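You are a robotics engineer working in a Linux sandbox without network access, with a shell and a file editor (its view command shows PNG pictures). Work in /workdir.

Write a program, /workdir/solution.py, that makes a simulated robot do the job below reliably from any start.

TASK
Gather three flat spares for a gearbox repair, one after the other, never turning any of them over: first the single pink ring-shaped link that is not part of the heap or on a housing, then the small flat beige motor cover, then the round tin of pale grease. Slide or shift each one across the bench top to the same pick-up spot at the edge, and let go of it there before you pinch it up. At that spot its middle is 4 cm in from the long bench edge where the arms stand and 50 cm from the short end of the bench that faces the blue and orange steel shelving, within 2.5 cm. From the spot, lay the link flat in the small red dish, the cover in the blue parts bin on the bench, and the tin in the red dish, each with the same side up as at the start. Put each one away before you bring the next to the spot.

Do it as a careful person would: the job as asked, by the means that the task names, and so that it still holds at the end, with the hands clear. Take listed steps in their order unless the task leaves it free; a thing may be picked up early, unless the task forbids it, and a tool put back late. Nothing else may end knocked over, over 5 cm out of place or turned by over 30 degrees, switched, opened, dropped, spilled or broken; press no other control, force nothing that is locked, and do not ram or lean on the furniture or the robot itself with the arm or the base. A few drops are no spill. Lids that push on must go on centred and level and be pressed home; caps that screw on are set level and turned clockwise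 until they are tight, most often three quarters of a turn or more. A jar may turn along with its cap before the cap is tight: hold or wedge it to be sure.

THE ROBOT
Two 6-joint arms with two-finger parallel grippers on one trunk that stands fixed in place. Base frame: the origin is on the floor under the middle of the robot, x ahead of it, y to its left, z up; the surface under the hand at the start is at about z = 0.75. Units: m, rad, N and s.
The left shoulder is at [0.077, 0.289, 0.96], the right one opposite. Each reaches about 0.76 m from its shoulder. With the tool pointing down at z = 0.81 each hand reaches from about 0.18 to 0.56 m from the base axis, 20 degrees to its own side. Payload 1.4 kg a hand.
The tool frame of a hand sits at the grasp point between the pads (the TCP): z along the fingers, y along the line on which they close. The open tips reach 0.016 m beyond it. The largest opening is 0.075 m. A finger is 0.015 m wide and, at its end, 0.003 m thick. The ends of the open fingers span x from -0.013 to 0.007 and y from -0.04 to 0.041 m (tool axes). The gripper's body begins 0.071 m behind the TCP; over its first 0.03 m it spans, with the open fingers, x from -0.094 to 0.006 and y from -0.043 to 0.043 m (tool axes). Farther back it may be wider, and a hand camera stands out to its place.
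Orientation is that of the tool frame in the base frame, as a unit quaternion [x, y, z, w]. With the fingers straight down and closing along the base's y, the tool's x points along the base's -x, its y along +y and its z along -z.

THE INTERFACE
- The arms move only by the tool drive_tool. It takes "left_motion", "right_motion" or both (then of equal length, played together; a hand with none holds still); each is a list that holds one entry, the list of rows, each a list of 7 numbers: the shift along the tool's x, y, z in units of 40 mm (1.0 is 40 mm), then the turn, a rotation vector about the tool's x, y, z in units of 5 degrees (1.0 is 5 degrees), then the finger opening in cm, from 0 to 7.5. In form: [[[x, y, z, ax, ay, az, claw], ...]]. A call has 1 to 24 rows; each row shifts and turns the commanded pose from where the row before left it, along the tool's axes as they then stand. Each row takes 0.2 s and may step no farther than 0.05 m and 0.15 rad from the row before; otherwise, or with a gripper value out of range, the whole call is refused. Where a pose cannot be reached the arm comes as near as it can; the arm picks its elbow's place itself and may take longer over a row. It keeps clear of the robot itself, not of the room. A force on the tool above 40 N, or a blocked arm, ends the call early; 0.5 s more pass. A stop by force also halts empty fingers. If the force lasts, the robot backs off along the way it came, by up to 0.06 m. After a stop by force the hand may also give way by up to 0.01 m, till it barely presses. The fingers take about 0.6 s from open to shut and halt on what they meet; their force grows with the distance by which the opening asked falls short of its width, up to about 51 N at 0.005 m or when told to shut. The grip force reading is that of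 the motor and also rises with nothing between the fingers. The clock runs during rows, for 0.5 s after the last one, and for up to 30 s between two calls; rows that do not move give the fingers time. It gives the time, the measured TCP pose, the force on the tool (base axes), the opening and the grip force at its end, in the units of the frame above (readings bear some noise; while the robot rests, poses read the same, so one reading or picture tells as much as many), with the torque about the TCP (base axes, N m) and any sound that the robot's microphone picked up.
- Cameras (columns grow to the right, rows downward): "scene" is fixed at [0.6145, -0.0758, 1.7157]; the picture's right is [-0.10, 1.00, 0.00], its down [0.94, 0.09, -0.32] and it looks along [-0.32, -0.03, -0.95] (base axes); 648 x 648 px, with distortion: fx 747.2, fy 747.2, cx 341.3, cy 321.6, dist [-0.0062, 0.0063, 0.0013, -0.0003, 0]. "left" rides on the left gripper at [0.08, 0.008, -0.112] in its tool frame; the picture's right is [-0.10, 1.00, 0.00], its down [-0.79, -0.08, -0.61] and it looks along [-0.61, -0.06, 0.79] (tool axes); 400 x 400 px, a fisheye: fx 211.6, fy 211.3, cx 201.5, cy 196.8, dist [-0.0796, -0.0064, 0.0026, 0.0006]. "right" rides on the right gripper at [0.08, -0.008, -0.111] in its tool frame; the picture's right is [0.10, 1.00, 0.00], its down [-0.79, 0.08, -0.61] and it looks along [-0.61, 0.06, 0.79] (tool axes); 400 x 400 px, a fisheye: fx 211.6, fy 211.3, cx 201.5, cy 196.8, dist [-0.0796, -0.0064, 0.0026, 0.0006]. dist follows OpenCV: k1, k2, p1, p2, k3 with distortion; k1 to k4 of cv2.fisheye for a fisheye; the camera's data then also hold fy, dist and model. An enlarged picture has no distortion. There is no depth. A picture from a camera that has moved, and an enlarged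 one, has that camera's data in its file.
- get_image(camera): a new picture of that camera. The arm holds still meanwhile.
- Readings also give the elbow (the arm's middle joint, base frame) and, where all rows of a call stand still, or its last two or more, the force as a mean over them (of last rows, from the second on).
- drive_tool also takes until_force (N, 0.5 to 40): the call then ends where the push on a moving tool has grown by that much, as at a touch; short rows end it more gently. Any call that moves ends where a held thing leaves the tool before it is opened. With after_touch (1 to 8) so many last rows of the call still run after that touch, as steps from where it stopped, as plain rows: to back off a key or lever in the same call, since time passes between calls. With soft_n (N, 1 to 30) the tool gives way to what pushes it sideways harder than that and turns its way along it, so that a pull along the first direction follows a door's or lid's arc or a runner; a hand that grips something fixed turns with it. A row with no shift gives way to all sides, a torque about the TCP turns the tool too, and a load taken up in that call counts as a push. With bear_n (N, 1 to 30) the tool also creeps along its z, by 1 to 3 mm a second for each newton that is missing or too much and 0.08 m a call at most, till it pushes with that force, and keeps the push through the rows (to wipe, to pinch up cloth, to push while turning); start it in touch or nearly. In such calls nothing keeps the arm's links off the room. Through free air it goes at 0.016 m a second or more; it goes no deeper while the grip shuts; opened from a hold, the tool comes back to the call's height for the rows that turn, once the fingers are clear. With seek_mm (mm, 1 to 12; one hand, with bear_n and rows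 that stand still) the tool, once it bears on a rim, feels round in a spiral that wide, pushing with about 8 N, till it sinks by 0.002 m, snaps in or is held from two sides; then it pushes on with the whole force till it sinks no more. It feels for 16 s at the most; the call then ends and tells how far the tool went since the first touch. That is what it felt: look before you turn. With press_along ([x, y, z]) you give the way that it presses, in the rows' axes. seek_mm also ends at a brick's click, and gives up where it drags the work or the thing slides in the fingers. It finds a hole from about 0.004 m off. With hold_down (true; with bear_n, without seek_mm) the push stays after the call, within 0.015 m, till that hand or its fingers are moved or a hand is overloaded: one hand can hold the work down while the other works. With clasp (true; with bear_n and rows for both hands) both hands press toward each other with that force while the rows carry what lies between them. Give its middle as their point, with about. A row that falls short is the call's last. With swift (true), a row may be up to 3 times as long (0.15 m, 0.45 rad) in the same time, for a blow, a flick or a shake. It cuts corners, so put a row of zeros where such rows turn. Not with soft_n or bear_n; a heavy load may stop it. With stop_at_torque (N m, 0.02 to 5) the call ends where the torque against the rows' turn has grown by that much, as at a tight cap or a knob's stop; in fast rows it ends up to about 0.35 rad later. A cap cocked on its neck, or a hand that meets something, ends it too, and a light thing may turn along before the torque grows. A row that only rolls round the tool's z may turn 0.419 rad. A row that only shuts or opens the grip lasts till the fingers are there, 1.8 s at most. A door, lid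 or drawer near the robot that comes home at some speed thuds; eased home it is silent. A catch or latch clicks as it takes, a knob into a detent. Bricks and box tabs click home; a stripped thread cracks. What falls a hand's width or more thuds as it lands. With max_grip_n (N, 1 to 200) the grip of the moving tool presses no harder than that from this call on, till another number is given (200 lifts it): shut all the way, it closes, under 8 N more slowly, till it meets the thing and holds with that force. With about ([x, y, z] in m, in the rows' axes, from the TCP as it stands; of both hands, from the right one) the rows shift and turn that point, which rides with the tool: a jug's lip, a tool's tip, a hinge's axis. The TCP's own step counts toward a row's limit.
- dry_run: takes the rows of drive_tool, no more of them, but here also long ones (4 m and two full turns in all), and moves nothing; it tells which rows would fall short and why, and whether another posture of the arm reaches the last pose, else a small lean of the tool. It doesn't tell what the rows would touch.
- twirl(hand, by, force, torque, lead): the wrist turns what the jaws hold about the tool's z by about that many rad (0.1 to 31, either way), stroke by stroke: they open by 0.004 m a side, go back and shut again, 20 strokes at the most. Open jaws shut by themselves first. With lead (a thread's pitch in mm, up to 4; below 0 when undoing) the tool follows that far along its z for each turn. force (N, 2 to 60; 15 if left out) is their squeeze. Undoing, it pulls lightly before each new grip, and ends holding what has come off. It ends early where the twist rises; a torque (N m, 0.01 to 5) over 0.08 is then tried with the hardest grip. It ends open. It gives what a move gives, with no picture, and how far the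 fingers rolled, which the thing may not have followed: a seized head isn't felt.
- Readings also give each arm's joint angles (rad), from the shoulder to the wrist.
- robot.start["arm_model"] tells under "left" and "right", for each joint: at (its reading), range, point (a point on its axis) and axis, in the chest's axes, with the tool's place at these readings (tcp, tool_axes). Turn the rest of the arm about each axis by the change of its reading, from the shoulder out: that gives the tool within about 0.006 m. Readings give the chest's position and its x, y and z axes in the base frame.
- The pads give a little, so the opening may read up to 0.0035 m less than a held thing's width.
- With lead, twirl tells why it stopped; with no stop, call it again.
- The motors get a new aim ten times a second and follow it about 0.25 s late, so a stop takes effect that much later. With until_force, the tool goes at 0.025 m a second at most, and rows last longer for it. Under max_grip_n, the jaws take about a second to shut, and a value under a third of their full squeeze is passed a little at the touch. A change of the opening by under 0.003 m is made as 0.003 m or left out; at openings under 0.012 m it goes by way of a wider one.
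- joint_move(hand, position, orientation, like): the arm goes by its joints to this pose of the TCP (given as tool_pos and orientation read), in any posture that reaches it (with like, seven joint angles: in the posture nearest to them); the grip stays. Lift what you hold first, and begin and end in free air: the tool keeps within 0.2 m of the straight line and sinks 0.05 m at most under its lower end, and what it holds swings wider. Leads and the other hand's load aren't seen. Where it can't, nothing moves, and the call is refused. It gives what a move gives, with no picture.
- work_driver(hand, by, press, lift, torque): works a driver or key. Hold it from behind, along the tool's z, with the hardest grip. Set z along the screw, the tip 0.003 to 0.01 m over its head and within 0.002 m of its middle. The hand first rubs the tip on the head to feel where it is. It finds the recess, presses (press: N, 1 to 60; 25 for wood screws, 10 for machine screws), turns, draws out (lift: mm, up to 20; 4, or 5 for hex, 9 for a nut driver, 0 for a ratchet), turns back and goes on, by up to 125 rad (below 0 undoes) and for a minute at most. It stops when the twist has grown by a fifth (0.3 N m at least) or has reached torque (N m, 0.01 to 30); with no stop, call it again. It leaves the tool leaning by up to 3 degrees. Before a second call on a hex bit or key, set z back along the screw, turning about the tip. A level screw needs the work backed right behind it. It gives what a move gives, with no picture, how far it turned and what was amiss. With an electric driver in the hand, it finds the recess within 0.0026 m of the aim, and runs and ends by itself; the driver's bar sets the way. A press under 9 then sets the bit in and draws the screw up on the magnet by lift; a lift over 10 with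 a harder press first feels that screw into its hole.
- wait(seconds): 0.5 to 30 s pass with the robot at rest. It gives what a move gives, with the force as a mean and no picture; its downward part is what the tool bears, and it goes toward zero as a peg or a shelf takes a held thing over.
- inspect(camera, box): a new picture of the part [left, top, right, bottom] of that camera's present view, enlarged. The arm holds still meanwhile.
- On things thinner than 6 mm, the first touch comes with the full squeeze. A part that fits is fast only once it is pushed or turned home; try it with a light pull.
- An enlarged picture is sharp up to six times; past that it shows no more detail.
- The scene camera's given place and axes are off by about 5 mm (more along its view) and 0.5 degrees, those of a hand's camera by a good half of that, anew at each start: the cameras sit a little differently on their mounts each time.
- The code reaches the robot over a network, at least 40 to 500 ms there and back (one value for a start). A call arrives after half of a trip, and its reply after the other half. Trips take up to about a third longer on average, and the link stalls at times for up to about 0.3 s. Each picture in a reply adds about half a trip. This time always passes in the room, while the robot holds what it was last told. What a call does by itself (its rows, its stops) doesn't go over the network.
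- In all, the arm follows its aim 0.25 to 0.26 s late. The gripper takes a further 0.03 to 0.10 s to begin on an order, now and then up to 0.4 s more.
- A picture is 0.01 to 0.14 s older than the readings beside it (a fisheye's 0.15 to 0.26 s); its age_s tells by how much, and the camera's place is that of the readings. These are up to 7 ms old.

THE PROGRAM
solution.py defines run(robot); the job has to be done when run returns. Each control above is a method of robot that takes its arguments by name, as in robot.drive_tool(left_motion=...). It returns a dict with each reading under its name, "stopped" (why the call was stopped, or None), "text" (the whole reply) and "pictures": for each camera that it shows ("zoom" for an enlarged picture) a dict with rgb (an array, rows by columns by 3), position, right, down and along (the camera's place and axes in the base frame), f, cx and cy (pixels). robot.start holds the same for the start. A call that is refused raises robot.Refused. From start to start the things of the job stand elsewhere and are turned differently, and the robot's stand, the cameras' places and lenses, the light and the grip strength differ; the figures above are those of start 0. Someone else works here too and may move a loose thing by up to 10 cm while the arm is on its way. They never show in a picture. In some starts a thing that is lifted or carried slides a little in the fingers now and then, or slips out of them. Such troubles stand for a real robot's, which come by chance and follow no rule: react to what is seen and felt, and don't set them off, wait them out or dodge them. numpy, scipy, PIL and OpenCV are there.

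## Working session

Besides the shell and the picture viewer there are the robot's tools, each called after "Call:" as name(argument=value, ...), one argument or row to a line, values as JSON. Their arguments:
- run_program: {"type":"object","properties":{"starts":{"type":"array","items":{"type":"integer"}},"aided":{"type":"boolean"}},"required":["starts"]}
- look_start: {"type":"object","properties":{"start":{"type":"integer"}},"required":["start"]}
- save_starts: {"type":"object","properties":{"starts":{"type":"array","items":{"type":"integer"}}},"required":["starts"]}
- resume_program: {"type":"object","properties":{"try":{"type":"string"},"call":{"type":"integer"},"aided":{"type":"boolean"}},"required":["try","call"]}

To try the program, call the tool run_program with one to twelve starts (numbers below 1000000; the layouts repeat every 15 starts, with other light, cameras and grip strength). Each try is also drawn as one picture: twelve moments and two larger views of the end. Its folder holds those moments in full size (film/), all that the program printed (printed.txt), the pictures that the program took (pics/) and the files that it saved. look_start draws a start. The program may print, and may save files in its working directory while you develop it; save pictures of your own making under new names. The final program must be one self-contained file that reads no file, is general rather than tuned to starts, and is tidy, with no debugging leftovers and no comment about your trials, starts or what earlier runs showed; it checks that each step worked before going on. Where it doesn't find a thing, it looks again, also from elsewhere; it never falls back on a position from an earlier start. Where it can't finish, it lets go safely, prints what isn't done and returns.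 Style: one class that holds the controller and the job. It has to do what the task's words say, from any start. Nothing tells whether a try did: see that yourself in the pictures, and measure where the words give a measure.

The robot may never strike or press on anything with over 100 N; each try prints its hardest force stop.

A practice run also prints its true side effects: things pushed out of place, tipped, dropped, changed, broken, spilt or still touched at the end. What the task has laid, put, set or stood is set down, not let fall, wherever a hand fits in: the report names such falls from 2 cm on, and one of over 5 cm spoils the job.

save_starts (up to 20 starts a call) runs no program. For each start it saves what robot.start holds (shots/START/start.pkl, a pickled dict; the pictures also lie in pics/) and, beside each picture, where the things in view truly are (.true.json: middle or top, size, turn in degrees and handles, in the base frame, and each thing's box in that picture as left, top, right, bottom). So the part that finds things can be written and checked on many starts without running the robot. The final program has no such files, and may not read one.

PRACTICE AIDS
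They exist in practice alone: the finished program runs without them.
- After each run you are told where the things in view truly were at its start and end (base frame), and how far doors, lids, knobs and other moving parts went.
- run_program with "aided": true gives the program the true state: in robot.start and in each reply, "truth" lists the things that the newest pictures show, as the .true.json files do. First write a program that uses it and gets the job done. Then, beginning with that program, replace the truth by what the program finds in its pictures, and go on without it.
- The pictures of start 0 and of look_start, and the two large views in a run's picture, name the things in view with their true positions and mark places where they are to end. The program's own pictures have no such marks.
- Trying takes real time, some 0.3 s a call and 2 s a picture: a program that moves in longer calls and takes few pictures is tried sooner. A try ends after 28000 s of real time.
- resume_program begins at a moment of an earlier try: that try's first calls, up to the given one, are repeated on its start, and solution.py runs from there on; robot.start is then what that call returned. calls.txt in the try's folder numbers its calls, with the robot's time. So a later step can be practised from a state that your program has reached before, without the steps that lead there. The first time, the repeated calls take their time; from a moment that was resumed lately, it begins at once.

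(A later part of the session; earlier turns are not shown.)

Call:
run_program(
  starts=[40,38,20,27,34,35,42,48,53,55,57,59],
  aided=true,
)

```text
start 40: the program ran to its end; ended at 411 s after 269 calls; force stops 0; side effects: none; picture: runs/019_start40/film.png
truly, at the start (base frame, m): crank link middle [0.344, -0.167, 0.752], turned -48.0 degrees; bare bench strip top [0.345, 0.25, 0.75], turned 90.0 degrees; reject dish top [0.471, -0.06, 0.754], turned -33.0 degrees; motor cover middle [0.262, 0.037, 0.756], turned 87.0 degrees; pin bin top [0.509, -0.246, 0.754], turned -80.0 degrees; grease tin middle [0.325, 0.059, 0.76], turned 105.0 degrees; pin bin middle [0.509, -0.246, 0.787], turned -80.0 degrees; reject dish middle [0.471, -0.06, 0.762], turned -33.0 degrees; rubber stamp middle [0.65, -0.37, 0.789], turned -180.0 degrees; ink pad middle [0.575, -0.475, 0.758], turned 90.0 degrees; marker pen middle [0.61, -0.02, 0.759], turned 102.0 degrees
truly, at the end (base frame, m): crank link middle [0.451, -0.048, 0.756], turned 27.0 degrees; bare bench strip top [0.345, 0.25, 0.75], turned 90.0 degrees; reject dish top [0.473, -0.059, 0.754], turned -33.0 degrees; motor cover middle [0.467, -0.256, 0.76], turned 10.0 degrees; pin bin top [0.509, -0.246, 0.754], turned -80.0 degrees; grease tin middle [0.487, -0.067, 0.764], turned 23.0 degrees; pin bin middle [0.509, -0.246, 0.787], turned -80.0 degrees; bare housing middle [0.561, 0.396, 0.761], turned 81.0 degrees; ink pad middle [0.575, -0.475, 0.758], turned 90.0 degrees
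truly, parts that move: count key slides from 0 (shut) to 2 (open) mm: -0 at the start, -0 to -0 on the way, -0 at the end; zero key slides from 0 (shut) to 2 (open) mm: -0 at the start, -0 to -0 on the way, -0 at the end
The link lies in the dish.
The cover lies in the bin.
The tin lies in the dish.

start 38: the program ran to its end; ended at 353 s after 294 calls; force stops 0; side effects: none; picture: runs/019_start38/film.png
truly, at the start (base frame, m): crank link middle [0.37, -0.091, 0.752], turned -95.0 degrees; bare bench strip top [0.345, 0.3, 0.75], turned 90.0 degrees; reject dish top [0.455, 0.132, 0.754], turned 29.0 degrees; motor cover middle [0.265, 0.083, 0.756], turned 77.0 degrees; pin bin top [0.511, -0.14, 0.754], turned -84.0 degrees; grease tin middle [0.312, 0.195, 0.76], turned 73.0 degrees; reject dish middle [0.455, 0.132, 0.762], turned 29.0 degrees; pin bin middle [0.511, -0.14, 0.787], turned -84.0 degrees; marker pen middle [0.61, 0.03, 0.759], turned 102.0 degrees; rubber stamp middle [0.65, -0.32, 0.789], turned -180.0 degrees
truly, at the end (base frame, m): crank link middle [0.44, 0.123, 0.756], turned -74.0 degrees; bare bench strip top [0.345, 0.3, 0.75], turned 90.0 degrees; reject dish top [0.454, 0.131, 0.754], turned 30.0 degrees; motor cover middle [0.47, -0.145, 0.76], turned 5.0 degrees; pin bin top [0.511, -0.14, 0.754], turned -84.0 degrees; grease tin middle [0.462, 0.14, 0.764], turned 39.0 degrees; bare housing middle [0.561, 0.446, 0.761], turned 81.0 degrees; ink pad middle [0.575, -0.425, 0.758], turned 90.0 degrees
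Trouble with the cover: it is no longer at the spot.
The link lies in the dish.
The cover lies in the bin.
The tin lies in the dish.

start 20: the program ran to its end; ended at 333 s after 281 calls; force stops 0; side effects: none; picture: runs/019_start20/film.png
truly, at the start (base frame, m): crank link middle [0.371, -0.053, 0.752], turned -104.0 degrees; bare bench strip top [0.345, 0.35, 0.75], turned 90.0 degrees; reject dish top [0.45, 0.075, 0.754], turned 62.0 degrees; motor cover middle [0.232, 0.078, 0.756], turned -60.0 degrees; pin bin top [0.564, -0.122, 0.754], turned 112.0 degrees; grease tin middle [0.314, 0.101, 0.76], turned -28.0 degrees; reject dish middle [0.45, 0.075, 0.762], turned 62.0 degrees; pin bin middle [0.564, -0.122, 0.787], turned 112.0 degrees; marker pen middle [0.61, 0.08, 0.759], turned 102.0 degrees; rubber stamp middle [0.65, -0.27, 0.789], turned -180.0 degrees; ink pad middle [0.575, -0.375, 0.758], turned 90.0 degrees
truly, at the end (base frame, m): crank link middle [0.466, 0.094, 0.756], turned -59.0 degrees; bare bench strip top [0.345, 0.35, 0.75], turned 90.0 degrees; reject dish top [0.45, 0.074, 0.754], turned 62.0 degrees; motor cover middle [0.507, -0.133, 0.76], turned -158.0 degrees; pin bin top [0.564, -0.122, 0.754], turned 112.0 degrees; grease tin middle [0.444, 0.067, 0.764], turned 32.0 degrees; bare housing middle [0.561, 0.496, 0.761], turned 81.0 degrees; ink pad middle [0.575, -0.375, 0.758], turned 90.0 degrees
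truly, parts that move: count key slides from 0 (shut) to 2 (open) mm: -0 at the start, -0 to -0 on the way, -0 at the end; zero key slides from 0 (shut) to 2 (open) mm: -0 at the start, -0 to -0 on the way, -0 at the end; contact arm turns from -4 (shut) to 100 (open) degrees: 100 at the start, 100 to 100 on the way, 100 at the end
Trouble with the cover: it is no longer at the spot.
The link lies in the dish.
The cover lies in the bin.
The tin lies in the dish.

start 27: the program ran to its end; ended at 326 s after 279 calls; force stops 0; side effects: none; picture: runs/019_start27/film.png
truly, at the start (base frame, m): crank link middle [0.371, -0.095, 0.752], turned 133.0 degrees; bare bench strip top [0.345, 0.3, 0.75], turned 90.0 degrees; reject dish top [0.437, 0.015, 0.754], turned -114.0 degrees; motor cover middle [0.256, 0.061, 0.756], turned 7.0 degrees; pin bin top [0.508, -0.232, 0.754], turned 170.0 degrees; grease tin middle [0.248, 0.144, 0.76], turned 68.0 degrees; reject dish middle [0.437, 0.015, 0.762], turned -114.0 degrees; pin bin middle [0.508, -0.232, 0.787], turned 170.0 degrees; marker pen middle [0.61, 0.03, 0.759], turned 102.0 degrees
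truly, at the end (base frame, m): crank link middle [0.427, -0.005, 0.756], turned 127.0 degrees; bare bench strip top [0.345, 0.3, 0.75], turned 90.0 degrees; reject dish top [0.437, 0.015, 0.754], turned -114.0 degrees; motor cover middle [0.504, -0.266, 0.76], turned 80.0 degrees; pin bin top [0.508, -0.232, 0.754], turned 170.0 degrees; grease tin middle [0.445, 0.028, 0.764], turned 163.0 degrees; bare housing middle [0.561, 0.446, 0.761], turned 81.0 degrees; pin bin middle [0.508, -0.232, 0.787], turned 170.0 degrees; ink pad middle [0.575, -0.425, 0.758], turned 90.0 degrees
truly, parts that move: count key slides from 0 (shut) to 2 (open) mm: -0 at the start, -0 to -0 on the way, -0 at the end; contact arm turns from -4 (shut) to 100 (open) degrees: 100 at the start, 100 to 100 on the way, 100 at the end; zero key slides from 0 (shut) to 2 (open) mm: -0 at the start, -0 to -0 on the way, -0 at the end
The link lies in the dish.
The cover lies in the bin.
The tin lies in the dish.

start 34: the program ran to its end; ended at 358 s after 235 calls; force stops 0; side effects: none; picture: runs/019_start34/film.png
truly, at the start (base frame, m): crank link middle [0.362, -0.142, 0.752], turned -179.0 degrees; bare bench strip top [0.345, 0.3, 0.75], turned 90.0 degrees; reject dish top [0.427, 0.019, 0.754], turned 58.0 degrees; motor cover middle [0.266, 0.013, 0.756], turned 40.0 degrees; pin bin top [0.508, -0.19, 0.754], turned -5.0 degrees; grease tin middle [0.316, 0.084, 0.76], turned 87.0 degrees; reject dish middle [0.427, 0.019, 0.762], turned 58.0 degrees; pin bin middle [0.508, -0.19, 0.787], turned -5.0 degrees; marker pen middle [0.61, 0.03, 0.759], turned 102.0 degrees; rubber stamp middle [0.65, -0.32, 0.789], turned -180.0 degrees; ink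 pad middle [0.575, -0.425, 0.758], turned 90.0 degrees
truly, at the end (base frame, m): crank link middle [0.41, 0.002, 0.756], turned 118.0 degrees; bare bench strip top [0.345, 0.3, 0.75], turned 90.0 degrees; reject dish top [0.428, 0.02, 0.754], turned 58.0 degrees; motor cover middle [0.504, -0.242, 0.76], turned 85.0 degrees; pin bin top [0.508, -0.19, 0.754], turned -5.0 degrees; grease tin middle [0.433, 0.031, 0.764], turned -17.0 degrees; bare housing middle [0.561, 0.446, 0.761], turned 81.0 degrees; ink pad middle [0.575, -0.425, 0.758], turned 90.0 degrees; pin bin middle [0.508, -0.19, 0.787], turned -5.0 degrees
truly, parts that move: count key slides from 0 (shut) to 2 (open) mm: -0 at the start, -0 to -0 on the way, -0 at the end; contact arm turns from -4 (shut) to 100 (open) degrees: 100 at the start, 100 to 100 on the way, 100 at the end; zero key slides from 0 (shut) to 2 (open) mm: -0 at the start, -0 to -0 on the way, -0 at the end
The link lies in the dish.
The cover lies in the bin.
The tin lies in the dish.

start 35: the program ran to its end; ended at 369 s after 237 calls; force stops 0; side effects: none; picture: runs/019_start35/film.png
truly, at the start (base frame, m): crank link middle [0.371, -0.053, 0.752], turned -104.0 degrees; bare bench strip top [0.345, 0.35, 0.75], turned 90.0 degrees; reject dish top [0.45, 0.075, 0.754], turned 62.0 degrees; motor cover middle [0.232, 0.078, 0.756], turned -60.0 degrees; pin bin top [0.564, -0.122, 0.754], turned 112.0 degrees; grease tin middle [0.314, 0.101, 0.76], turned -28.0 degrees; reject dish middle [0.45, 0.075, 0.762], turned 62.0 degrees; pin bin middle [0.564, -0.122, 0.787], turned 112.0 degrees; marker pen middle [0.61, 0.08, 0.759], turned 102.0 degrees; rubber stamp middle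 [0.65, -0.27, 0.789], turned -180.0 degrees; ink pad middle [0.575, -0.375, 0.758], turned 90.0 degrees
truly, at the end (base frame, m): crank link middle [0.468, 0.094, 0.756], turned -56.0 degrees; bare bench strip top [0.345, 0.35, 0.75], turned 90.0 degrees; reject dish top [0.45, 0.075, 0.754], turned 62.0 degrees; motor cover middle [0.533, -0.136, 0.76], turned -158.0 degrees; pin bin top [0.564, -0.122, 0.754], turned 112.0 degrees; grease tin middle [0.444, 0.062, 0.764], turned -130.0 degrees; bare housing middle [0.561, 0.496, 0.761], turned 81.0 degrees; ink pad middle [0.575, -0.375, 0.758], turned 90.0 degrees
truly, parts that move: count key slides from 0 (shut) to 2 (open) mm: -0 at the start, -0 to -0 on the way, -0 at the end; zero key slides from 0 (shut) to 2 (open) mm: -0 at the start, -0 to -0 on the way, -0 at the end
The link lies in the dish.
The cover lies in the bin.
The tin lies in the dish.

start 42: the program ran to its end; ended at 375 s after 315 calls; force stops 0; side effects: none; picture: runs/019_start42/film.png
truly, at the start (base frame, m): crank link middle [0.371, -0.095, 0.752], turned 133.0 degrees; bare bench strip top [0.345, 0.3, 0.75], turned 90.0 degrees; reject dish top [0.437, 0.015, 0.754], turned -114.0 degrees; motor cover middle [0.256, 0.061, 0.756], turned 7.0 degrees; pin bin top [0.508, -0.232, 0.754], turned 170.0 degrees; grease tin middle [0.248, 0.144, 0.76], turned 68.0 degrees; reject dish middle [0.437, 0.015, 0.762], turned -114.0 degrees; pin bin middle [0.508, -0.232, 0.787], turned 170.0 degrees; marker pen middle [0.61, 0.03, 0.759], turned 102.0 degrees; rubber stamp middle [0.65, -0.32, 0.789], turned -180.0 degrees
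truly, at the end (base frame, m): crank link middle [0.425, -0.006, 0.756], turned 125.0 degrees; bare bench strip top [0.345, 0.3, 0.75], turned 90.0 degrees; reject dish top [0.437, 0.015, 0.754], turned -114.0 degrees; motor cover middle [0.496, -0.282, 0.76], turned 80.0 degrees; pin bin top [0.508, -0.232, 0.754], turned 170.0 degrees; grease tin middle [0.44, 0.026, 0.764], turned -45.0 degrees; pin bin middle [0.508, -0.232, 0.787], turned 170.0 degrees; bare housing middle [0.561, 0.446, 0.761], turned 81.0 degrees; ink pad middle [0.575, -0.425, 0.758], turned 90.0 degrees
truly, parts that move: contact arm turns from -4 (shut) to 100 (open) degrees: 100 at the start, 100 to 100 on the way, 100 at the end; count key slides from 0 (shut) to 2 (open) mm: -0 at the start, -0 to -0 on the way, -0 at the end
Trouble with the link: the fingers do not hold it.
The link lies in the dish.
The cover lies in the bin.
The tin lies in the dish.

start 48: the program ran to its end; ended at 364 s after 231 calls; force stops 0; side effects: none; picture: runs/019_start48/film.png
truly, at the start (base frame, m): crank link middle [0.313, -0.159, 0.752], turned -90.0 degrees; bare bench strip top [0.345, 0.25, 0.75], turned 90.0 degrees; reject dish top [0.426, -0.05, 0.754], turned 170.0 degrees; motor cover middle [0.257, 0.021, 0.756], turned -39.0 degrees; pin bin top [0.484, -0.285, 0.754], turned -74.0 degrees; grease tin middle [0.289, 0.094, 0.76], turned -31.0 degrees; pin bin middle [0.484, -0.285, 0.787], turned -74.0 degrees; reject dish middle [0.426, -0.05, 0.762], turned 170.0 degrees; rubber stamp middle [0.65, -0.37, 0.789], turned -180.0 degrees; marker pen middle [0.61, -0.02, 0.759], turned 102.0 degrees; ink pad middle [0.575, -0.475, 0.758], turned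 90.0 degrees
truly, at the end (base frame, m): crank link middle [0.45, -0.057, 0.756], turned -127.0 degrees; bare bench strip top [0.345, 0.25, 0.75], turned 90.0 degrees; reject dish top [0.426, -0.05, 0.754], turned 170.0 degrees; motor cover middle [0.436, -0.301, 0.76], turned 17.0 degrees; pin bin top [0.484, -0.285, 0.754], turned -74.0 degrees; grease tin middle [0.416, -0.049, 0.764], turned 104.0 degrees; pin bin middle [0.484, -0.285, 0.787], turned -74.0 degrees; bare housing middle [0.561, 0.396, 0.761], turned 81.0 degrees; ink pad middle [0.575, -0.475, 0.758], turned 90.0 degrees; bare housing middle [0.559, 0.647, 0.761], turned 94.0 degrees; screw tray middle [0.615, 0.525, 0.758], turned 93.0 degrees; rubber stamp middle [0.65, -0.37, 0.789], turned -180.0 degrees
truly, parts that move: count key slides from 0 (shut) to 2 (open) mm: -0 at the start, -0 to -0 on the way, -0 at the end; zero key slides from 0 (shut) to 2 (open) mm: -0 at the start, -0 to -0 on the way, -0 at the end; contact arm turns from -4 (shut) to 100 (open) degrees: 100 at the start, 100 to 100 on the way, 100 at the end
The link lies in the dish.
The cover lies in the bin.
The tin lies in the dish.

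start 53: the program ran to its end; ended at 298 s after 251 calls; force stops 0; side effects: none; picture: runs/019_start53/film.png
truly, at the start (base frame, m): crank link middle [0.37, -0.091, 0.752], turned -95.0 degrees; bare bench strip top [0.345, 0.3, 0.75], turned 90.0 degrees; reject dish top [0.455, 0.132, 0.754], turned 29.0 degrees; motor cover middle [0.265, 0.083, 0.756], turned 77.0 degrees; pin bin top [0.511, -0.14, 0.754], turned -84.0 degrees; grease tin middle [0.312, 0.195, 0.76], turned 73.0 degrees; reject dish middle [0.455, 0.132, 0.762], turned 29.0 degrees; pin bin middle [0.511, -0.14, 0.787], turned -84.0 degrees; marker pen middle [0.61, 0.03, 0.759], turned 102.0 degrees
truly, at the end (base frame, m): crank link middle [0.437, 0.128, 0.756], turned -74.0 degrees; bare bench strip top [0.345, 0.3, 0.75], turned 90.0 degrees; reject dish top [0.455, 0.132, 0.754], turned 29.0 degrees; motor cover middle [0.468, -0.146, 0.76], turned 6.0 degrees; pin bin top [0.511, -0.14, 0.754], turned -84.0 degrees; grease tin middle [0.469, 0.138, 0.764], turned 62.0 degrees; bare housing middle [0.561, 0.446, 0.761], turned 81.0 degrees; ink pad middle [0.575, -0.425, 0.758], turned 90.0 degrees
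The link lies in the dish.
The cover lies in the bin.
The tin lies in the dish.

start 55: the program ran to its end; ended at 362 s after 253 calls; force stops 0; side effects: none; picture: runs/019_start55/film.png
truly, at the start (base frame, m): crank link middle [0.344, -0.167, 0.752], turned -48.0 degrees; bare bench strip top [0.345, 0.25, 0.75], turned 90.0 degrees; reject dish top [0.471, -0.06, 0.754], turned -33.0 degrees; motor cover middle [0.262, 0.037, 0.756], turned 87.0 degrees; pin bin top [0.509, -0.246, 0.754], turned -80.0 degrees; grease tin middle [0.325, 0.059, 0.76], turned 105.0 degrees; pin bin middle [0.509, -0.246, 0.787], turned -80.0 degrees; reject dish middle [0.471, -0.06, 0.762], turned -33.0 degrees; rubber stamp middle [0.65, -0.37, 0.789], turned -180.0 degrees; marker pen middle [0.61, -0.02, 0.759], turned 102.0 degrees; ink pad middle [0.575, -0.475, 0.758], turned 90.0 degrees
truly, at the end (base frame, m): crank link middle [0.453, -0.049, 0.756], turned 27.0 degrees; bare bench strip top [0.345, 0.25, 0.75], turned 90.0 degrees; reject dish top [0.472, -0.06, 0.754], turned -33.0 degrees; motor cover middle [0.464, -0.256, 0.76], turned 10.0 degrees; pin bin top [0.509, -0.246, 0.754], turned -80.0 degrees; grease tin middle [0.483, -0.071, 0.764], turned 116.0 degrees; bare housing middle [0.561, 0.396, 0.761], turned 81.0 degrees; pin bin middle [0.509, -0.246, 0.787], turned -80.0 degrees; ink pad middle [0.575, -0.475, 0.758], turned 90.0 degrees; bare housing middle [0.559, 0.647, 0.761], turned 94.0 degrees; screw tray middle [0.615, 0.525, 0.758], turned 93.0 degrees
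The link lies in the dish.
The cover lies in the bin.
The tin lies in the dish.

start 57: the program ran to its end; ended at 316 s after 272 calls; force stops 0; side effects: none; picture: runs/019_start57/film.png
truly, at the start (base frame, m): crank link middle [0.371, -0.095, 0.752], turned 133.0 degrees; bare bench strip top [0.345, 0.3, 0.75], turned 90.0 degrees; reject dish top [0.437, 0.015, 0.754], turned -114.0 degrees; motor cover middle [0.256, 0.061, 0.756], turned 7.0 degrees; pin bin top [0.508, -0.232, 0.754], turned 170.0 degrees; grease tin middle [0.248, 0.144, 0.76], turned 68.0 degrees; reject dish middle [0.437, 0.015, 0.762], turned -114.0 degrees; pin bin middle [0.508, -0.232, 0.787], turned 170.0 degrees; marker pen middle [0.61, 0.03, 0.759], turned 102.0 degrees
truly, at the end (base frame, m): crank link middle [0.426, -0.007, 0.756], turned 126.0 degrees; bare bench strip top [0.345, 0.3, 0.75], turned 90.0 degrees; reject dish top [0.437, 0.015, 0.754], turned -114.0 degrees; motor cover middle [0.5, -0.275, 0.76], turned 80.0 degrees; pin bin top [0.508, -0.232, 0.754], turned 170.0 degrees; grease tin middle [0.442, 0.029, 0.764], turned 162.0 degrees; bare housing middle [0.561, 0.446, 0.761], turned 81.0 degrees; pin bin middle [0.508, -0.232, 0.787], turned 170.0 degrees; ink pad middle [0.575, -0.425, 0.758], turned 90.0 degrees
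truly, parts that move: count key slides from 0 (shut) to 2 (open) mm: -0 at the start, -0 to -0 on the way, -0 at the end; zero key slides from 0 (shut) to 2 (open) mm: -0 at the start, -0 to -0 on the way, -0 at the end; contact arm turns from -4 (shut) to 100 (open) degrees: 100 at the start, 100 to 100 on the way, 100 at the end
The link lies in the dish.
The cover lies in the bin.
The tin lies in the dish.

start 59: the program ran to its end; ended at 367 s after 256 calls; force stops 0; side effects: none; picture: runs/019_start59/film.png
truly, at the start (base frame, m): crank link middle [0.386, -0.169, 0.752], turned 74.0 degrees; bare bench strip top [0.345, 0.3, 0.75], turned 90.0 degrees; reject dish top [0.433, 0.063, 0.754], turned -98.0 degrees; motor cover middle [0.305, 0.011, 0.756], turned 8.0 degrees; pin bin top [0.606, -0.186, 0.754], turned -177.0 degrees; grease tin middle [0.323, 0.121, 0.76], turned 136.0 degrees; reject dish middle [0.433, 0.063, 0.762], turned -98.0 degrees; marker pen middle [0.61, 0.03, 0.759], turned 102.0 degrees; pin bin middle [0.606, -0.186, 0.787], turned -177.0 degrees
truly, at the end (base frame, m): crank link middle [0.43, 0.04, 0.756], turned 144.0 degrees; bare bench strip top [0.345, 0.3, 0.75], turned 90.0 degrees; reject dish top [0.433, 0.063, 0.754], turned -98.0 degrees; motor cover middle [0.584, -0.224, 0.76], turned 3.0 degrees; pin bin top [0.606, -0.186, 0.754], turned -177.0 degrees; grease tin middle [0.435, 0.074, 0.764], turned 165.0 degrees; bare housing middle [0.561, 0.446, 0.761], turned 81.0 degrees; ink pad middle [0.575, -0.425, 0.758], turned 90.0 degrees
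truly, parts that move: count key slides from 0 (shut) to 2 (open) mm: -0 at the start, -0 to -0 on the way, -0 at the end; zero key slides from 0 (shut) to 2 (open) mm: -0 at the start, -0 to -0 on the way, -0 at the end; contact arm turns from -4 (shut) to 100 (open) degrees: 100 at the start, 100 to 100 on the way, 100 at the end
The link lies in the dish.
The cover lies in the bin.
The tin lies in the dish.
```

```bash
cd /workdir && ls && ls runs | tail -30 && python summ.py runs/019_start* 2>&1 | cut -c1-220
```

```text
build.sh
cases
cstat.py
dev_tail.py
dump_align.py
ed.py
err.pkl
exp_head.py
exp_pinch.py
fitdims.py
kin.py
lib.py
mkexp.py
old_solution_012.py
p1_geometry.py
p2_before_hull.py
p2_vision.py
p3_job.py
pic.py
pics
q.py
replay.py
runs
shots
solution.py
start0
summ.py
t_align.py
t_align2.py
t_align3.py
t_bend.py
t_ch.py
t_col.py
t_corner.py
t_dark.py
t_e2.py
t_edge.py
t_err.py
t_fitpic.py
t_held.py
t_link.py
t_mask.py
t_mc.py
t_mc2.py
t_note.py
t_plan.py
t_rel.py
t_rel2.py
t_scene.py
t_share.py
t_slidefit.py
t_tin.py
t_tin2.py
t_tips.py
t_touch.py
t_wedge.py
v0.py
v1.py
view
vw.py
017_start18
017_start21
017_start23
017_start24
017_start25
017_start28
018_start15
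018_start16
018_start19
018_start20
018_start22
018_start26
018_start27
018_start29
018_start33
018_start38
018_start40
018_start44
019_start20
019_start27
019_start34
019_start35
019_start38
019_start40
019_start42
019_start48
019_start53
019_start55
019_start57
019_start59
019_start20 t332 F10 | link 25,-5,z756,t0 cover 11,57,z760,t0 tin -9,2,z764,t0 | moved dish 1/0 bin 0/0 
     sli link err 4 lift 2 tilt 2  put link drop 0 z 756 t0/2  sli cover err 7 lift 1 tilt 2
     put cover @136 !! it is no longer at the spot -> [304. -26. 756.] t0
     sli cover err 5 lift 2 tilt 2  put cover drop 0 z 760 t0/3  sli tin err 6 lift 0 tilt 1  put tin drop 0 z 764 t0/2
019_start27 t326 F12 | link 22,-1,z756,t0 cover -2,34,z760,t0 tin -15,2,z764,t0 | moved dish 0/0 bin 0/0 
     sli link err 4 lift 2 tilt 3  put link drop 4 z 756 t0/4  sli cover err 1 lift 3 tilt 2  put cover drop 2 z 760 t0/2  sli tin err 2 lift 2 tilt 2  put tin drop 0 z 764 t0/2
019_start34 t357 F11 | link -25,6,z756,t0 cover 1,-52,z760,t0 tin 12,2,z764,t0 | moved dish 1/0 bin 0/0 
     sli link err 2 lift 1 tilt 1  put link drop 1 z 756 t0/1  sli cover err 4 lift 1 tilt 1  put cover drop 2 z 760 t0/2  sli tin err 2 lift 1 tilt 1  put tin drop 1 z 764 t0/4
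019_start35 t368 F13 | link 25,-7,z756,t0 cover -1,34,z760,t0 tin -14,-1,z764,t0 | moved dish 0/0 bin 0/0 
     sli link err 2 lift 1 tilt 2  put link drop 0 z 756 t0/1  sli cover err 2 lift 1 tilt 1  put cover drop 0 z 760 t0/3  sli tin err 2 lift 0 tilt 1  put tin drop 1 z 764 t0/2
019_start38 t353 F11 | link -16,0,z756,t0 cover 1,-41,z760,t0 tin 11,4,z764,t0 | moved dish 1/1 bin 0/0 
     sli link err 1 lift 2 tilt 1  put link drop 0 z 756 t0/2  sli cover err 3 lift 3 tilt 2
     put cover @135 !! it is no longer at the spot -> [ 285. -128.  756.] t0
     sli cover err 1 lift 2 tilt 1  put cover drop 0 z 760 t0/3  sli tin err 7 lift 1 tilt 1  put tin drop 2 z 764 t0/1
019_start40 t409 F13 | link -24,-3,z756,t0 cover 3,-43,z760,t0 tin 16,1,z764,t0 | moved dish 2/0 bin 0/0 
     sli link err 6 lift 0 tilt 2  put link drop 0 z 756 t0/1  sli cover err 4 lift 1 tilt 1  put cover drop 0 z 760 t0/2  sli tin err 8 lift 2 tilt 1  put tin drop 0 z 764 t0/1
019_start42 t374 F11 | link 24,-2,z756,t0 cover 3,51,z760,t0 tin -11,-2,z764,t0 | moved dish 0/0 bin 0/0 
   
     sli link @25 !! the fingers do not hold it -> [368. -94. 752.] t0
     sli link err 2 lift 0 tilt 2  put link drop 4 z 756 t0/1  sli cover err 1 lift 2 tilt 4  put cover drop 0 z 760 t0/2  sli tin err 4 lift 2 tilt 1  put tin drop 1 z 764 t0/2
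019_start48 t363 F11 | link -25,3,z756,t0 cover 2,-51,z760,t0 tin 10,1,z764,t0 | moved dish 0/0 bin 0/0 
     sli link err 4 lift 0 tilt 2  put link drop 1 z 756 t0/0  sli cover err 3 lift 3 tilt 1  put cover drop 1 z 760 t0/1  sli tin err 2 lift 0 tilt 1  put tin drop 0 z 764 t0/2
019_start53 t298 F12 | link -18,5,z756,t0 cover 1,-43,z760,t0 tin 15,-2,z764,t0 | moved dish 0/0 bin 0/0 
     sli link err 2 lift 1 tilt 1  put link drop 0 z 756 t0/2  sli cover err 4 lift 3 tilt 2  put cover drop 0 z 760 t0/4  sli tin err 6 lift 1 tilt 1  put tin drop 2 z 764 t0/2
019_start55 t361 F12 | link -22,-1,z756,t0 cover 2,-46,z760,t0 tin 15,-3,z764,t0 | moved dish 1/0 bin 0/0 
     sli link err 4 lift 0 tilt 3  put link drop 0 z 756 t0/1  sli cover err 3 lift 1 tilt 1  put cover drop 1 z 760 t0/1  sli tin err 4 lift 1 tilt 1  put tin drop 2 z 764 t0/1
019_start57 t316 F11 | link 25,-1,z756,t0 cover 0,44,z760,t0 tin -15,-1,z764,t0 | moved dish 0/0 bin 0/0 
     sli link err 2 lift 1 tilt 2  put link drop 2 z 756 t0/2  sli cover err 3 lift 2 tilt 2  put cover drop 2 z 760 t0/2  sli tin err 3 lift 1 tilt 1  put tin drop 0 z 764 t0/2
019_start59 t366 F11 | link 23,0,z756,t0 cover 24,37,z760,t0 tin -11,0,z764,t0 | moved dish 0/0 bin 0/0 
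     sli link err 6 lift 2 tilt 2  put link drop 2 z 756 t0/3  sli cover err 4 lift 2 tilt 3  put cover drop 0 z 760 t0/3  sli tin err 1 lift 0 tilt 1  put tin drop 0 z 764 t0/2
```

```bash
cd /workdir && cat p1_geometry.py
```

```text
"""Gather a link, a motor cover and a grease tin by way of a pick-up spot at the bench edge.

The scene camera maps the bench. Each hand camera is fitted to that map, which tells where the
fingertips truly are. All positions are in the frame of that map.

A place (of a thing) is [x, y, z of its foot, yaw, side], where side is -1 for the mirror image.
A pose (of a hand) is [x, y, z of the fingertips, yaw, lean]. The hand's own axes are: toward the
heels of the wedge-shaped fingers, along the closing line, and up. A positive lean lifts the heels.
"""
import itertools
from types import SimpleNamespace

import cv2
import numpy as np
from scipy import ndimage
from scipy.optimize import least_squares
from scipy.spatial.transform import Rotation

# The job
ORDER = (("link", "dish"), ("cover", "bin"), ("tin", "dish"))
SPOT_FROM_EDGE = 0.04
SPOT_FROM_END = 0.50
SPOT_TOLERANCE = 0.011
STEPS_PER_SPARE = 12

# The robot and its bench; the shelving stands off the bench's end on the robot's right
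BENCH_Z = 0.75
TRAVEL_Z = BENCH_Z + 0.105
FLOOR_THICKNESS = 0.004
WALL_THICKNESS = 0.003
SIDES = {"left": 1, "right": -1}
PLATE_FRONT, PLATE_TOP = 0.17, 0.895
TIP_IN_TOOL = np.array([0.0015, 0.0, 0.016])
TIP_CORNER_IN_TOOL = np.array([0.0066, 0.0, 0.0157])
SIGHT_IN_TOOL = np.array([-0.52, 0.0, 0.85])
TIP_HALF_WIDTH, TIP_THICKNESS = 0.0055, 0.0035
HAND_TO_TOOL = np.diag([-1.0, 1.0, -1.0])
FULL_OPENING = 0.075
RELEASE_PLAY, SLIDE_PLAY = 0.006, 0.014
MAX_ROWS, MAX_SHIFT, MAX_TURN = 24, 0.045, 0.14
MAX_LAG, TOUCH_LAG = 0.016, 0.010
FREE_LAG = np.array([0.007, 0.007, 0.006, 0.03, 0.03])

# Poses of the left hand; the right hand takes their mirror images
PARK_POSE = np.array([0.25, 0.45, 0.985, 0.0, 0.0])
LOOK_POSES = np.array([[0.29, 0.33, 0.93, 0.0, 0.0], [0.31, 0.18, 0.91, -0.3, 0.0],
                       [0.42, 0.14, 0.98, 0.0, 0.5], [0.40, 0.0, 0.91, -0.4, 0.3]])

# Planning
LEANS = np.radians([-20, -10, 0, 6, 12, 17, 22, 28])
YAWS = np.radians(np.arange(-180, 180, 15))
SKEWS = np.radians([0, -11, 11, -22, 22])
HOVER = 0.035
CARRY_ROOM = 0.018
RISK_LIMIT = 16.0

# Seeing: the errors (shift, turn) of a hand's pose before and after calibration, and the overlap of a sure find
RAW_ERROR, FINE_ERROR = (0.02, 0.08), (0.006, 0.025)
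SURE = 0.72


def rounded_box(length, width, radius, z, centre=(0.0, 0.0)):
    """Points round a level rectangle with rounded corners."""
    corners = []
    for quarter, sign in enumerate(((1, 1), (-1, 1), (-1, -1), (1, -1))):
        angle = (np.linspace(0, 1, 7) + quarter) * np.pi / 2
        middle = np.add(centre, np.multiply(sign, [length / 2 - radius, width / 2 - radius]))
        corners.append(middle + radius * np.c_[np.cos(angle), np.sin(angle)])
    flat = np.vstack(corners)
    return np.c_[flat, np.full(len(flat), z)]


def disc(radius, z, centre=(0.0, 0.0)):
    return rounded_box(2 * radius, 2 * radius, radius, z, centre)


# size, foot, radius and height give a thing's bulk; body holds the corners of its coloured part.
# A spare is pinched across its width, turned by twist, hold ahead of its middle, with the tips at tip_height.
THINGS = {
    "dish": SimpleNamespace(
        size=(0.100, 0.070), foot=(0.086, 0.056), radius=0.007, height=0.025, hollow=True,
        body=np.vstack([rounded_box(0.0995, 0.0695, 0.006, 0.025), rounded_box(0.086, 0.056, 0.006, 0)])),
    "bin": SimpleNamespace(
        size=(0.200, 0.150), foot=(0.192, 0.142), radius=0.007, height=0.075, hollow=True,
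        body=np.vstack([rounded_box(0.199, 0.149, 0.006, 0.075), rounded_box(0.191, 0.141, 0.006, 0)])),
    "link": SimpleNamespace(
        size=(0.030, 0.0166), foot=(0.030, 0.0166), radius=0.004, height=0.003, hollow=False,
        body=np.vstack([disc(0.0039, 0.0015, (-0.0109, 0.0044)), disc(0.0027, 0.0015, (0.0121, 0.0056)),
                        disc(0.0074, 0.0015, (0.0030, -0.0009)), disc(0.0074, 0.0015, (0.0052, 0.0007))]),
        twist=0.25, hold=0.004, tip_height=0.0, opening=0.028, leeway=(0.002, 0.004), grip=5, lean_cost=15.0,
        leans=LEANS[:-1]),
    "cover": SimpleNamespace(
        size=(0.056, 0.036), foot=(0.056, 0.036), radius=0.004, height=0.012, hollow=False,
        body=np.vstack([rounded_box(0.052, 0.035, 0.002, z) for z in (0.0045, 0.012)]),
        twist=0.0, hold=0.0, tip_height=0.003, opening=0.052, leeway=(0.006, 0.006), grip=6, lean_cost=2.0,
        leans=LEANS),
    "tin": SimpleNamespace(
        size=(0.042, 0.042), foot=(0.042, 0.042), radius=0.021, height=0.020, hollow=False,
        body=disc(0.020, 0.0194),
        twist=0.0, hold=0.0, tip_height=0.008, opening=0.056, leeway=(0.004, 0.005), grip=7, lean_cost=2.0,
        leans=LEANS),
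}
DISH_FLOOR, DISH_MOUTH = rounded_box(0.086, 0.056, 0.006, 0.006), rounded_box(0.092, 0.062, 0.006, 0.025)


# ---------------------------------------------------------------- geometry

def wrap(angle):
    return (angle + np.pi) % (2 * np.pi) - np.pi


def heading(yaw):
    return np.stack([np.cos(yaw), np.sin(yaw)], axis=-1)


def distance(a, b):
    """The level distance between two points, places or poses."""
    return float(np.hypot(a[0] - b[0], a[1] - b[1]))


def at_height(pose, z):
    return np.r_[pose[:2], z, pose[3:]]


def raised(pose, by):
    return at_height(pose, pose[2] + by)


def put(points, place):
    """Points of a thing, from its own frame to the map."""
    cos, sin = heading(place[3])
    return (points * [1, place[4], 1]) @ np.array([[cos, sin, 0], [-sin, cos, 0], [0, 0, 1]]) + place[:3]


def hand_axes(poses):
    """The hand's axes as matrix columns, for one pose or many."""
    return Rotation.from_euler("ZY", np.asarray(poses)[..., 3:5] * [1, -1]).as_matrix()


def finger_points(gap):
    """Points that outline the fingers, in the hand's axes."""
    points = []
    for up in (0, 0.005, 0.010, 0.015, 0.021, 0.028, 0.036, 0.045, 0.055, 0.066, 0.082):
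        heel = np.interp(up, (0, 0.045, 0.057, 0.066), (TIP_HALF_WIDTH, 0.048, 0.064, 0.096))
        thickness = np.interp(up, (0, 0.027, 0.066, 0.082), (0.003, 0.0075, 0.029, 0.034))
        for ahead in np.linspace(-TIP_HALF_WIDTH, heel, 2 + int(heel / 0.012)):
            for across in (gap / 2, gap / 2 + thickness):
                points += [(ahead, across, up), (ahead, -across, up)]
    return np.array(points)


def hand_points(gap):
    """Points that outline the fingers, the gripper's body and its camera, in the hand's axes."""
    body = itertools.product(np.linspace(-0.006, 0.096, 7), np.linspace(-0.047, 0.047, 7), (0.082,))
    camera = itertools.product((-0.112, -0.094, -0.075), (-0.026, 0.026), (0.122, 0.145))
    return np.vstack([finger_points(gap), *body, *camera])


def in_hand(pose, place):
    """A place as seen from the fingertips, in level axes that turn with the hand."""
    cos, sin = heading(pose[3])
    x, y, z = place[:3] - pose[:3]
    return np.array([x * cos + y * sin, y * cos - x * sin, z, place[3] - pose[3], place[4]])


def under_hand(pose, held):
    """The place of a held spare; the reverse of in_hand."""
    return np.r_[put(held[None, :3], np.r_[pose[:4], 1])[0], pose[3] + held[3], held[4]]


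def load_outline(poses, name, held):
    """For each pose, points that cover the foot of a held spare."""
    thing = THINGS[name]
    rim = rounded_box(*thing.size, thing.radius, 0)[::2]
    foot = np.vstack([rim, (rim + np.roll(rim, 1, axis=0)) / 2, rim[::2] / 2, np.zeros(3)])
    return poses[:, None, :3] + put(foot, held) @ hand_axes(poses * [1, 1, 1, 1, 0]).transpose(0, 2, 1)


def outline(poses, name, gap, held):
    """For each pose, points that outline the hand and the spare that it holds, if any."""
    points = poses[:, None, :3] + hand_points(gap) @ hand_axes(poses).transpose(0, 2, 1)
    return points if held is None else np.concatenate([points, load_outline(poses, name, held)], axis=1)


def box_distance(points, place, half_length, half_width, radius):
    """The level distance from a rounded rectangle at a place; below zero inside."""
    cos, sin = heading(place[3])
    x, y = points[..., 0] - place[0], points[..., 1] - place[1]
    along = np.abs(x * cos + y * sin) - half_length + radius
    across = np.abs(y * cos - x * sin) - half_width + radius
    return prism_distance(along, across) - radius


def prism_distance(beside, above):
    return np.hypot(np.maximum(beside, 0), np.maximum(above, 0)) + np.minimum(np.maximum(beside, above), 0)


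def lies_in(points, container, place):
    thing = THINGS[container]
    return box_distance(np.asarray(points), place, thing.size[0] / 2, thing.size[1] / 2, thing.radius) < 0


def room_for(poses, points, places):
    """For each pose, the distance of its points from the nearest thing or container wall; below zero within."""
    room = np.full(len(poses), 0.05)
    for name, place in places.items():
        thing = THINGS[name]
        near = np.linalg.norm(poses[:, :2] - place[:2], axis=1) < thing.size[0] + 0.1
        low = points[near][:, points[..., 2].min(axis=0) < place[2] + thing.height + 0.03]
        if low.size:
            up = low[..., 2] - place[2]
            inside = (lies_in(poses[near], name, place) & thing.hollow)[:, None]
            share = np.where(inside, np.clip(up / thing.height, 0, 1), 1)
            halves = [(foot + (top - foot) * share) / 2 for foot, top in zip(thing.foot, thing.size)]
            beside = box_distance(low, place, *halves, thing.radius)
            beside = np.where(inside, -beside - WALL_THICKNESS, beside)
            room[near] = np.minimum(room[near], prism_distance(beside, up - thing.height).min(axis=1))
    return room


def has_moved(name, place, other, by):
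    """Whether two places of a thing differ by more than a distance, at its middle or by a turn at its ends."""
    symmetry = {"link": 1, "tin": 0}.get(name, 2)
    turn = abs(wrap(symmetry * (place[3] - other[3]))) / max(symmetry, 1)
    return max(distance(place, other), turn * THINGS[name].size[0] / 2) > by


def pinch_pose(name, place, yaw, lean):
    """The hand's pose for pinching a spare at a place; leaning tips meet a thin one only near their low corner."""
    thing = THINGS[name]
    corner = 1.75 * TIP_HALF_WIDTH * lean - 0.001 if thing.tip_height == 0 else 0
    z = place[2] + thing.tip_height + TIP_HALF_WIDTH * abs(np.sin(lean))
    return np.r_[place[:2] + thing.hold * heading(place[3]) + corner * heading(yaw), z, yaw, lean]


def poses_over(points, yaws, lean, held):
    """The hand's poses, at each of the yaws, that bring the foot of a held spare to each of the points."""
    offsets = np.array([put(held[None, :3], np.array([0, 0, 0, yaw, 1]))[0] for yaw in yaws])
    tips = (np.atleast_2d(points)[:, None] - offsets).reshape(-1, 3)
    return np.c_[tips, np.resize(yaws, len(tips)), np.full(len(tips), lean)]


def between(start, end, step):
    """Evenly spaced poses after start, up to end; a turn counts as much as a shift at 0.12 m."""
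    change = end - start
    count = int(max(np.linalg.norm(change[:3]), 0.12 * np.linalg.norm(change[3:])) / step) + 1
    return start + np.outer(np.arange(1, count + 1) / count, change)


def shortfall(value, wanted, unit):
    """A cost that grows as a value falls short of what is wanted."""
    return (np.maximum(wanted - value, 0) / unit) ** 2


def aloft(poses):
    """Poses brought up to the height of travel, with the heels no lower than the tips."""
    return np.maximum(poses, [-np.inf, -np.inf, TRAVEL_Z, -np.inf, 0])


def arm_shape(model, chest):
    """The lengths and the wrist's limit that decide an arm's reach, from its joint model."""
    points, axes = np.array(model["point"]), np.array(model["axis"])
    wrist = points[6] + axes[6] * ((points[5] - points[6]) @ axes[6])
    links = np.array([points[3] - points[1], points[4] - points[3], wrist - points[4]])
    lengths = np.linalg.norm(links, axis=1)
    return SimpleNamespace(
        base=points[0, :2] + chest[:2],
        shoulder=(distance(points[1], points[0]), points[1, 2] + chest[2]),
        lengths=lengths,
        wrist=HAND_TO_TOOL @ (np.array(model["tool_axes"]) @ (wrist - model["tcp"]) - TIP_IN_TOOL),
        max_bend=np.arccos(links[1] @ links[2] / lengths[1:].prod()) + model["range"][4][1] - model["at"][4])


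def posture(arm, poses):
    """For each pose: the share of its full length to which an arm stretches, and its wrist's bend and roll."""
    shape, axes = arm.shape, arm.turn.T @ hand_axes(poses)
    upper, fore, last = shape.lengths
    wrist = poses[:, :3] - arm.shift + axes @ shape.wrist
    outward = wrist[:, :2] - shape.base
    radius = np.linalg.norm(outward, axis=1)
    tilt = np.arctan2((axes[:, :2, 2] * outward).sum(axis=1) / radius, axes[:, 2, 2])
    out, up = radius + last * np.sin(tilt) - shape.shoulder[0], wrist[:, 2] + last * np.cos(tilt) - shape.shoulder[1]
    span = np.hypot(out, up)
    dip = np.arccos(np.minimum((fore ** 2 + span ** 2 - upper ** 2) / (2 * fore * span), 1)) - np.arctan2(up, out)
    yaws = poses[:, 3] - np.arctan2(arm.turn[1, 0], arm.turn[0, 0])
    return span / (upper + fore), np.pi / 2 + tilt - dip, yaws - np.arctan2(outward[:, 1], outward[:, 0])


def strain(arm, poses, rise):
    """For each pose, a cost for coming near the arm's limits: there, after a plumb rise, or aloft."""
    stretch, _, roll = posture(arm, poses)
    bend = posture(arm, poses + [0, 0, rise, 0, 0])[1]
    return (shortfall(1 - stretch, 0.07, 0.02) + shortfall(1 - posture(arm, aloft(poses))[0], 0.04, 0.015)
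            + shortfall(arm.shape.max_bend - bend, 0.13, 0.025)
            + shortfall(-np.abs(roll), -np.radians(92), np.radians(7)))
```

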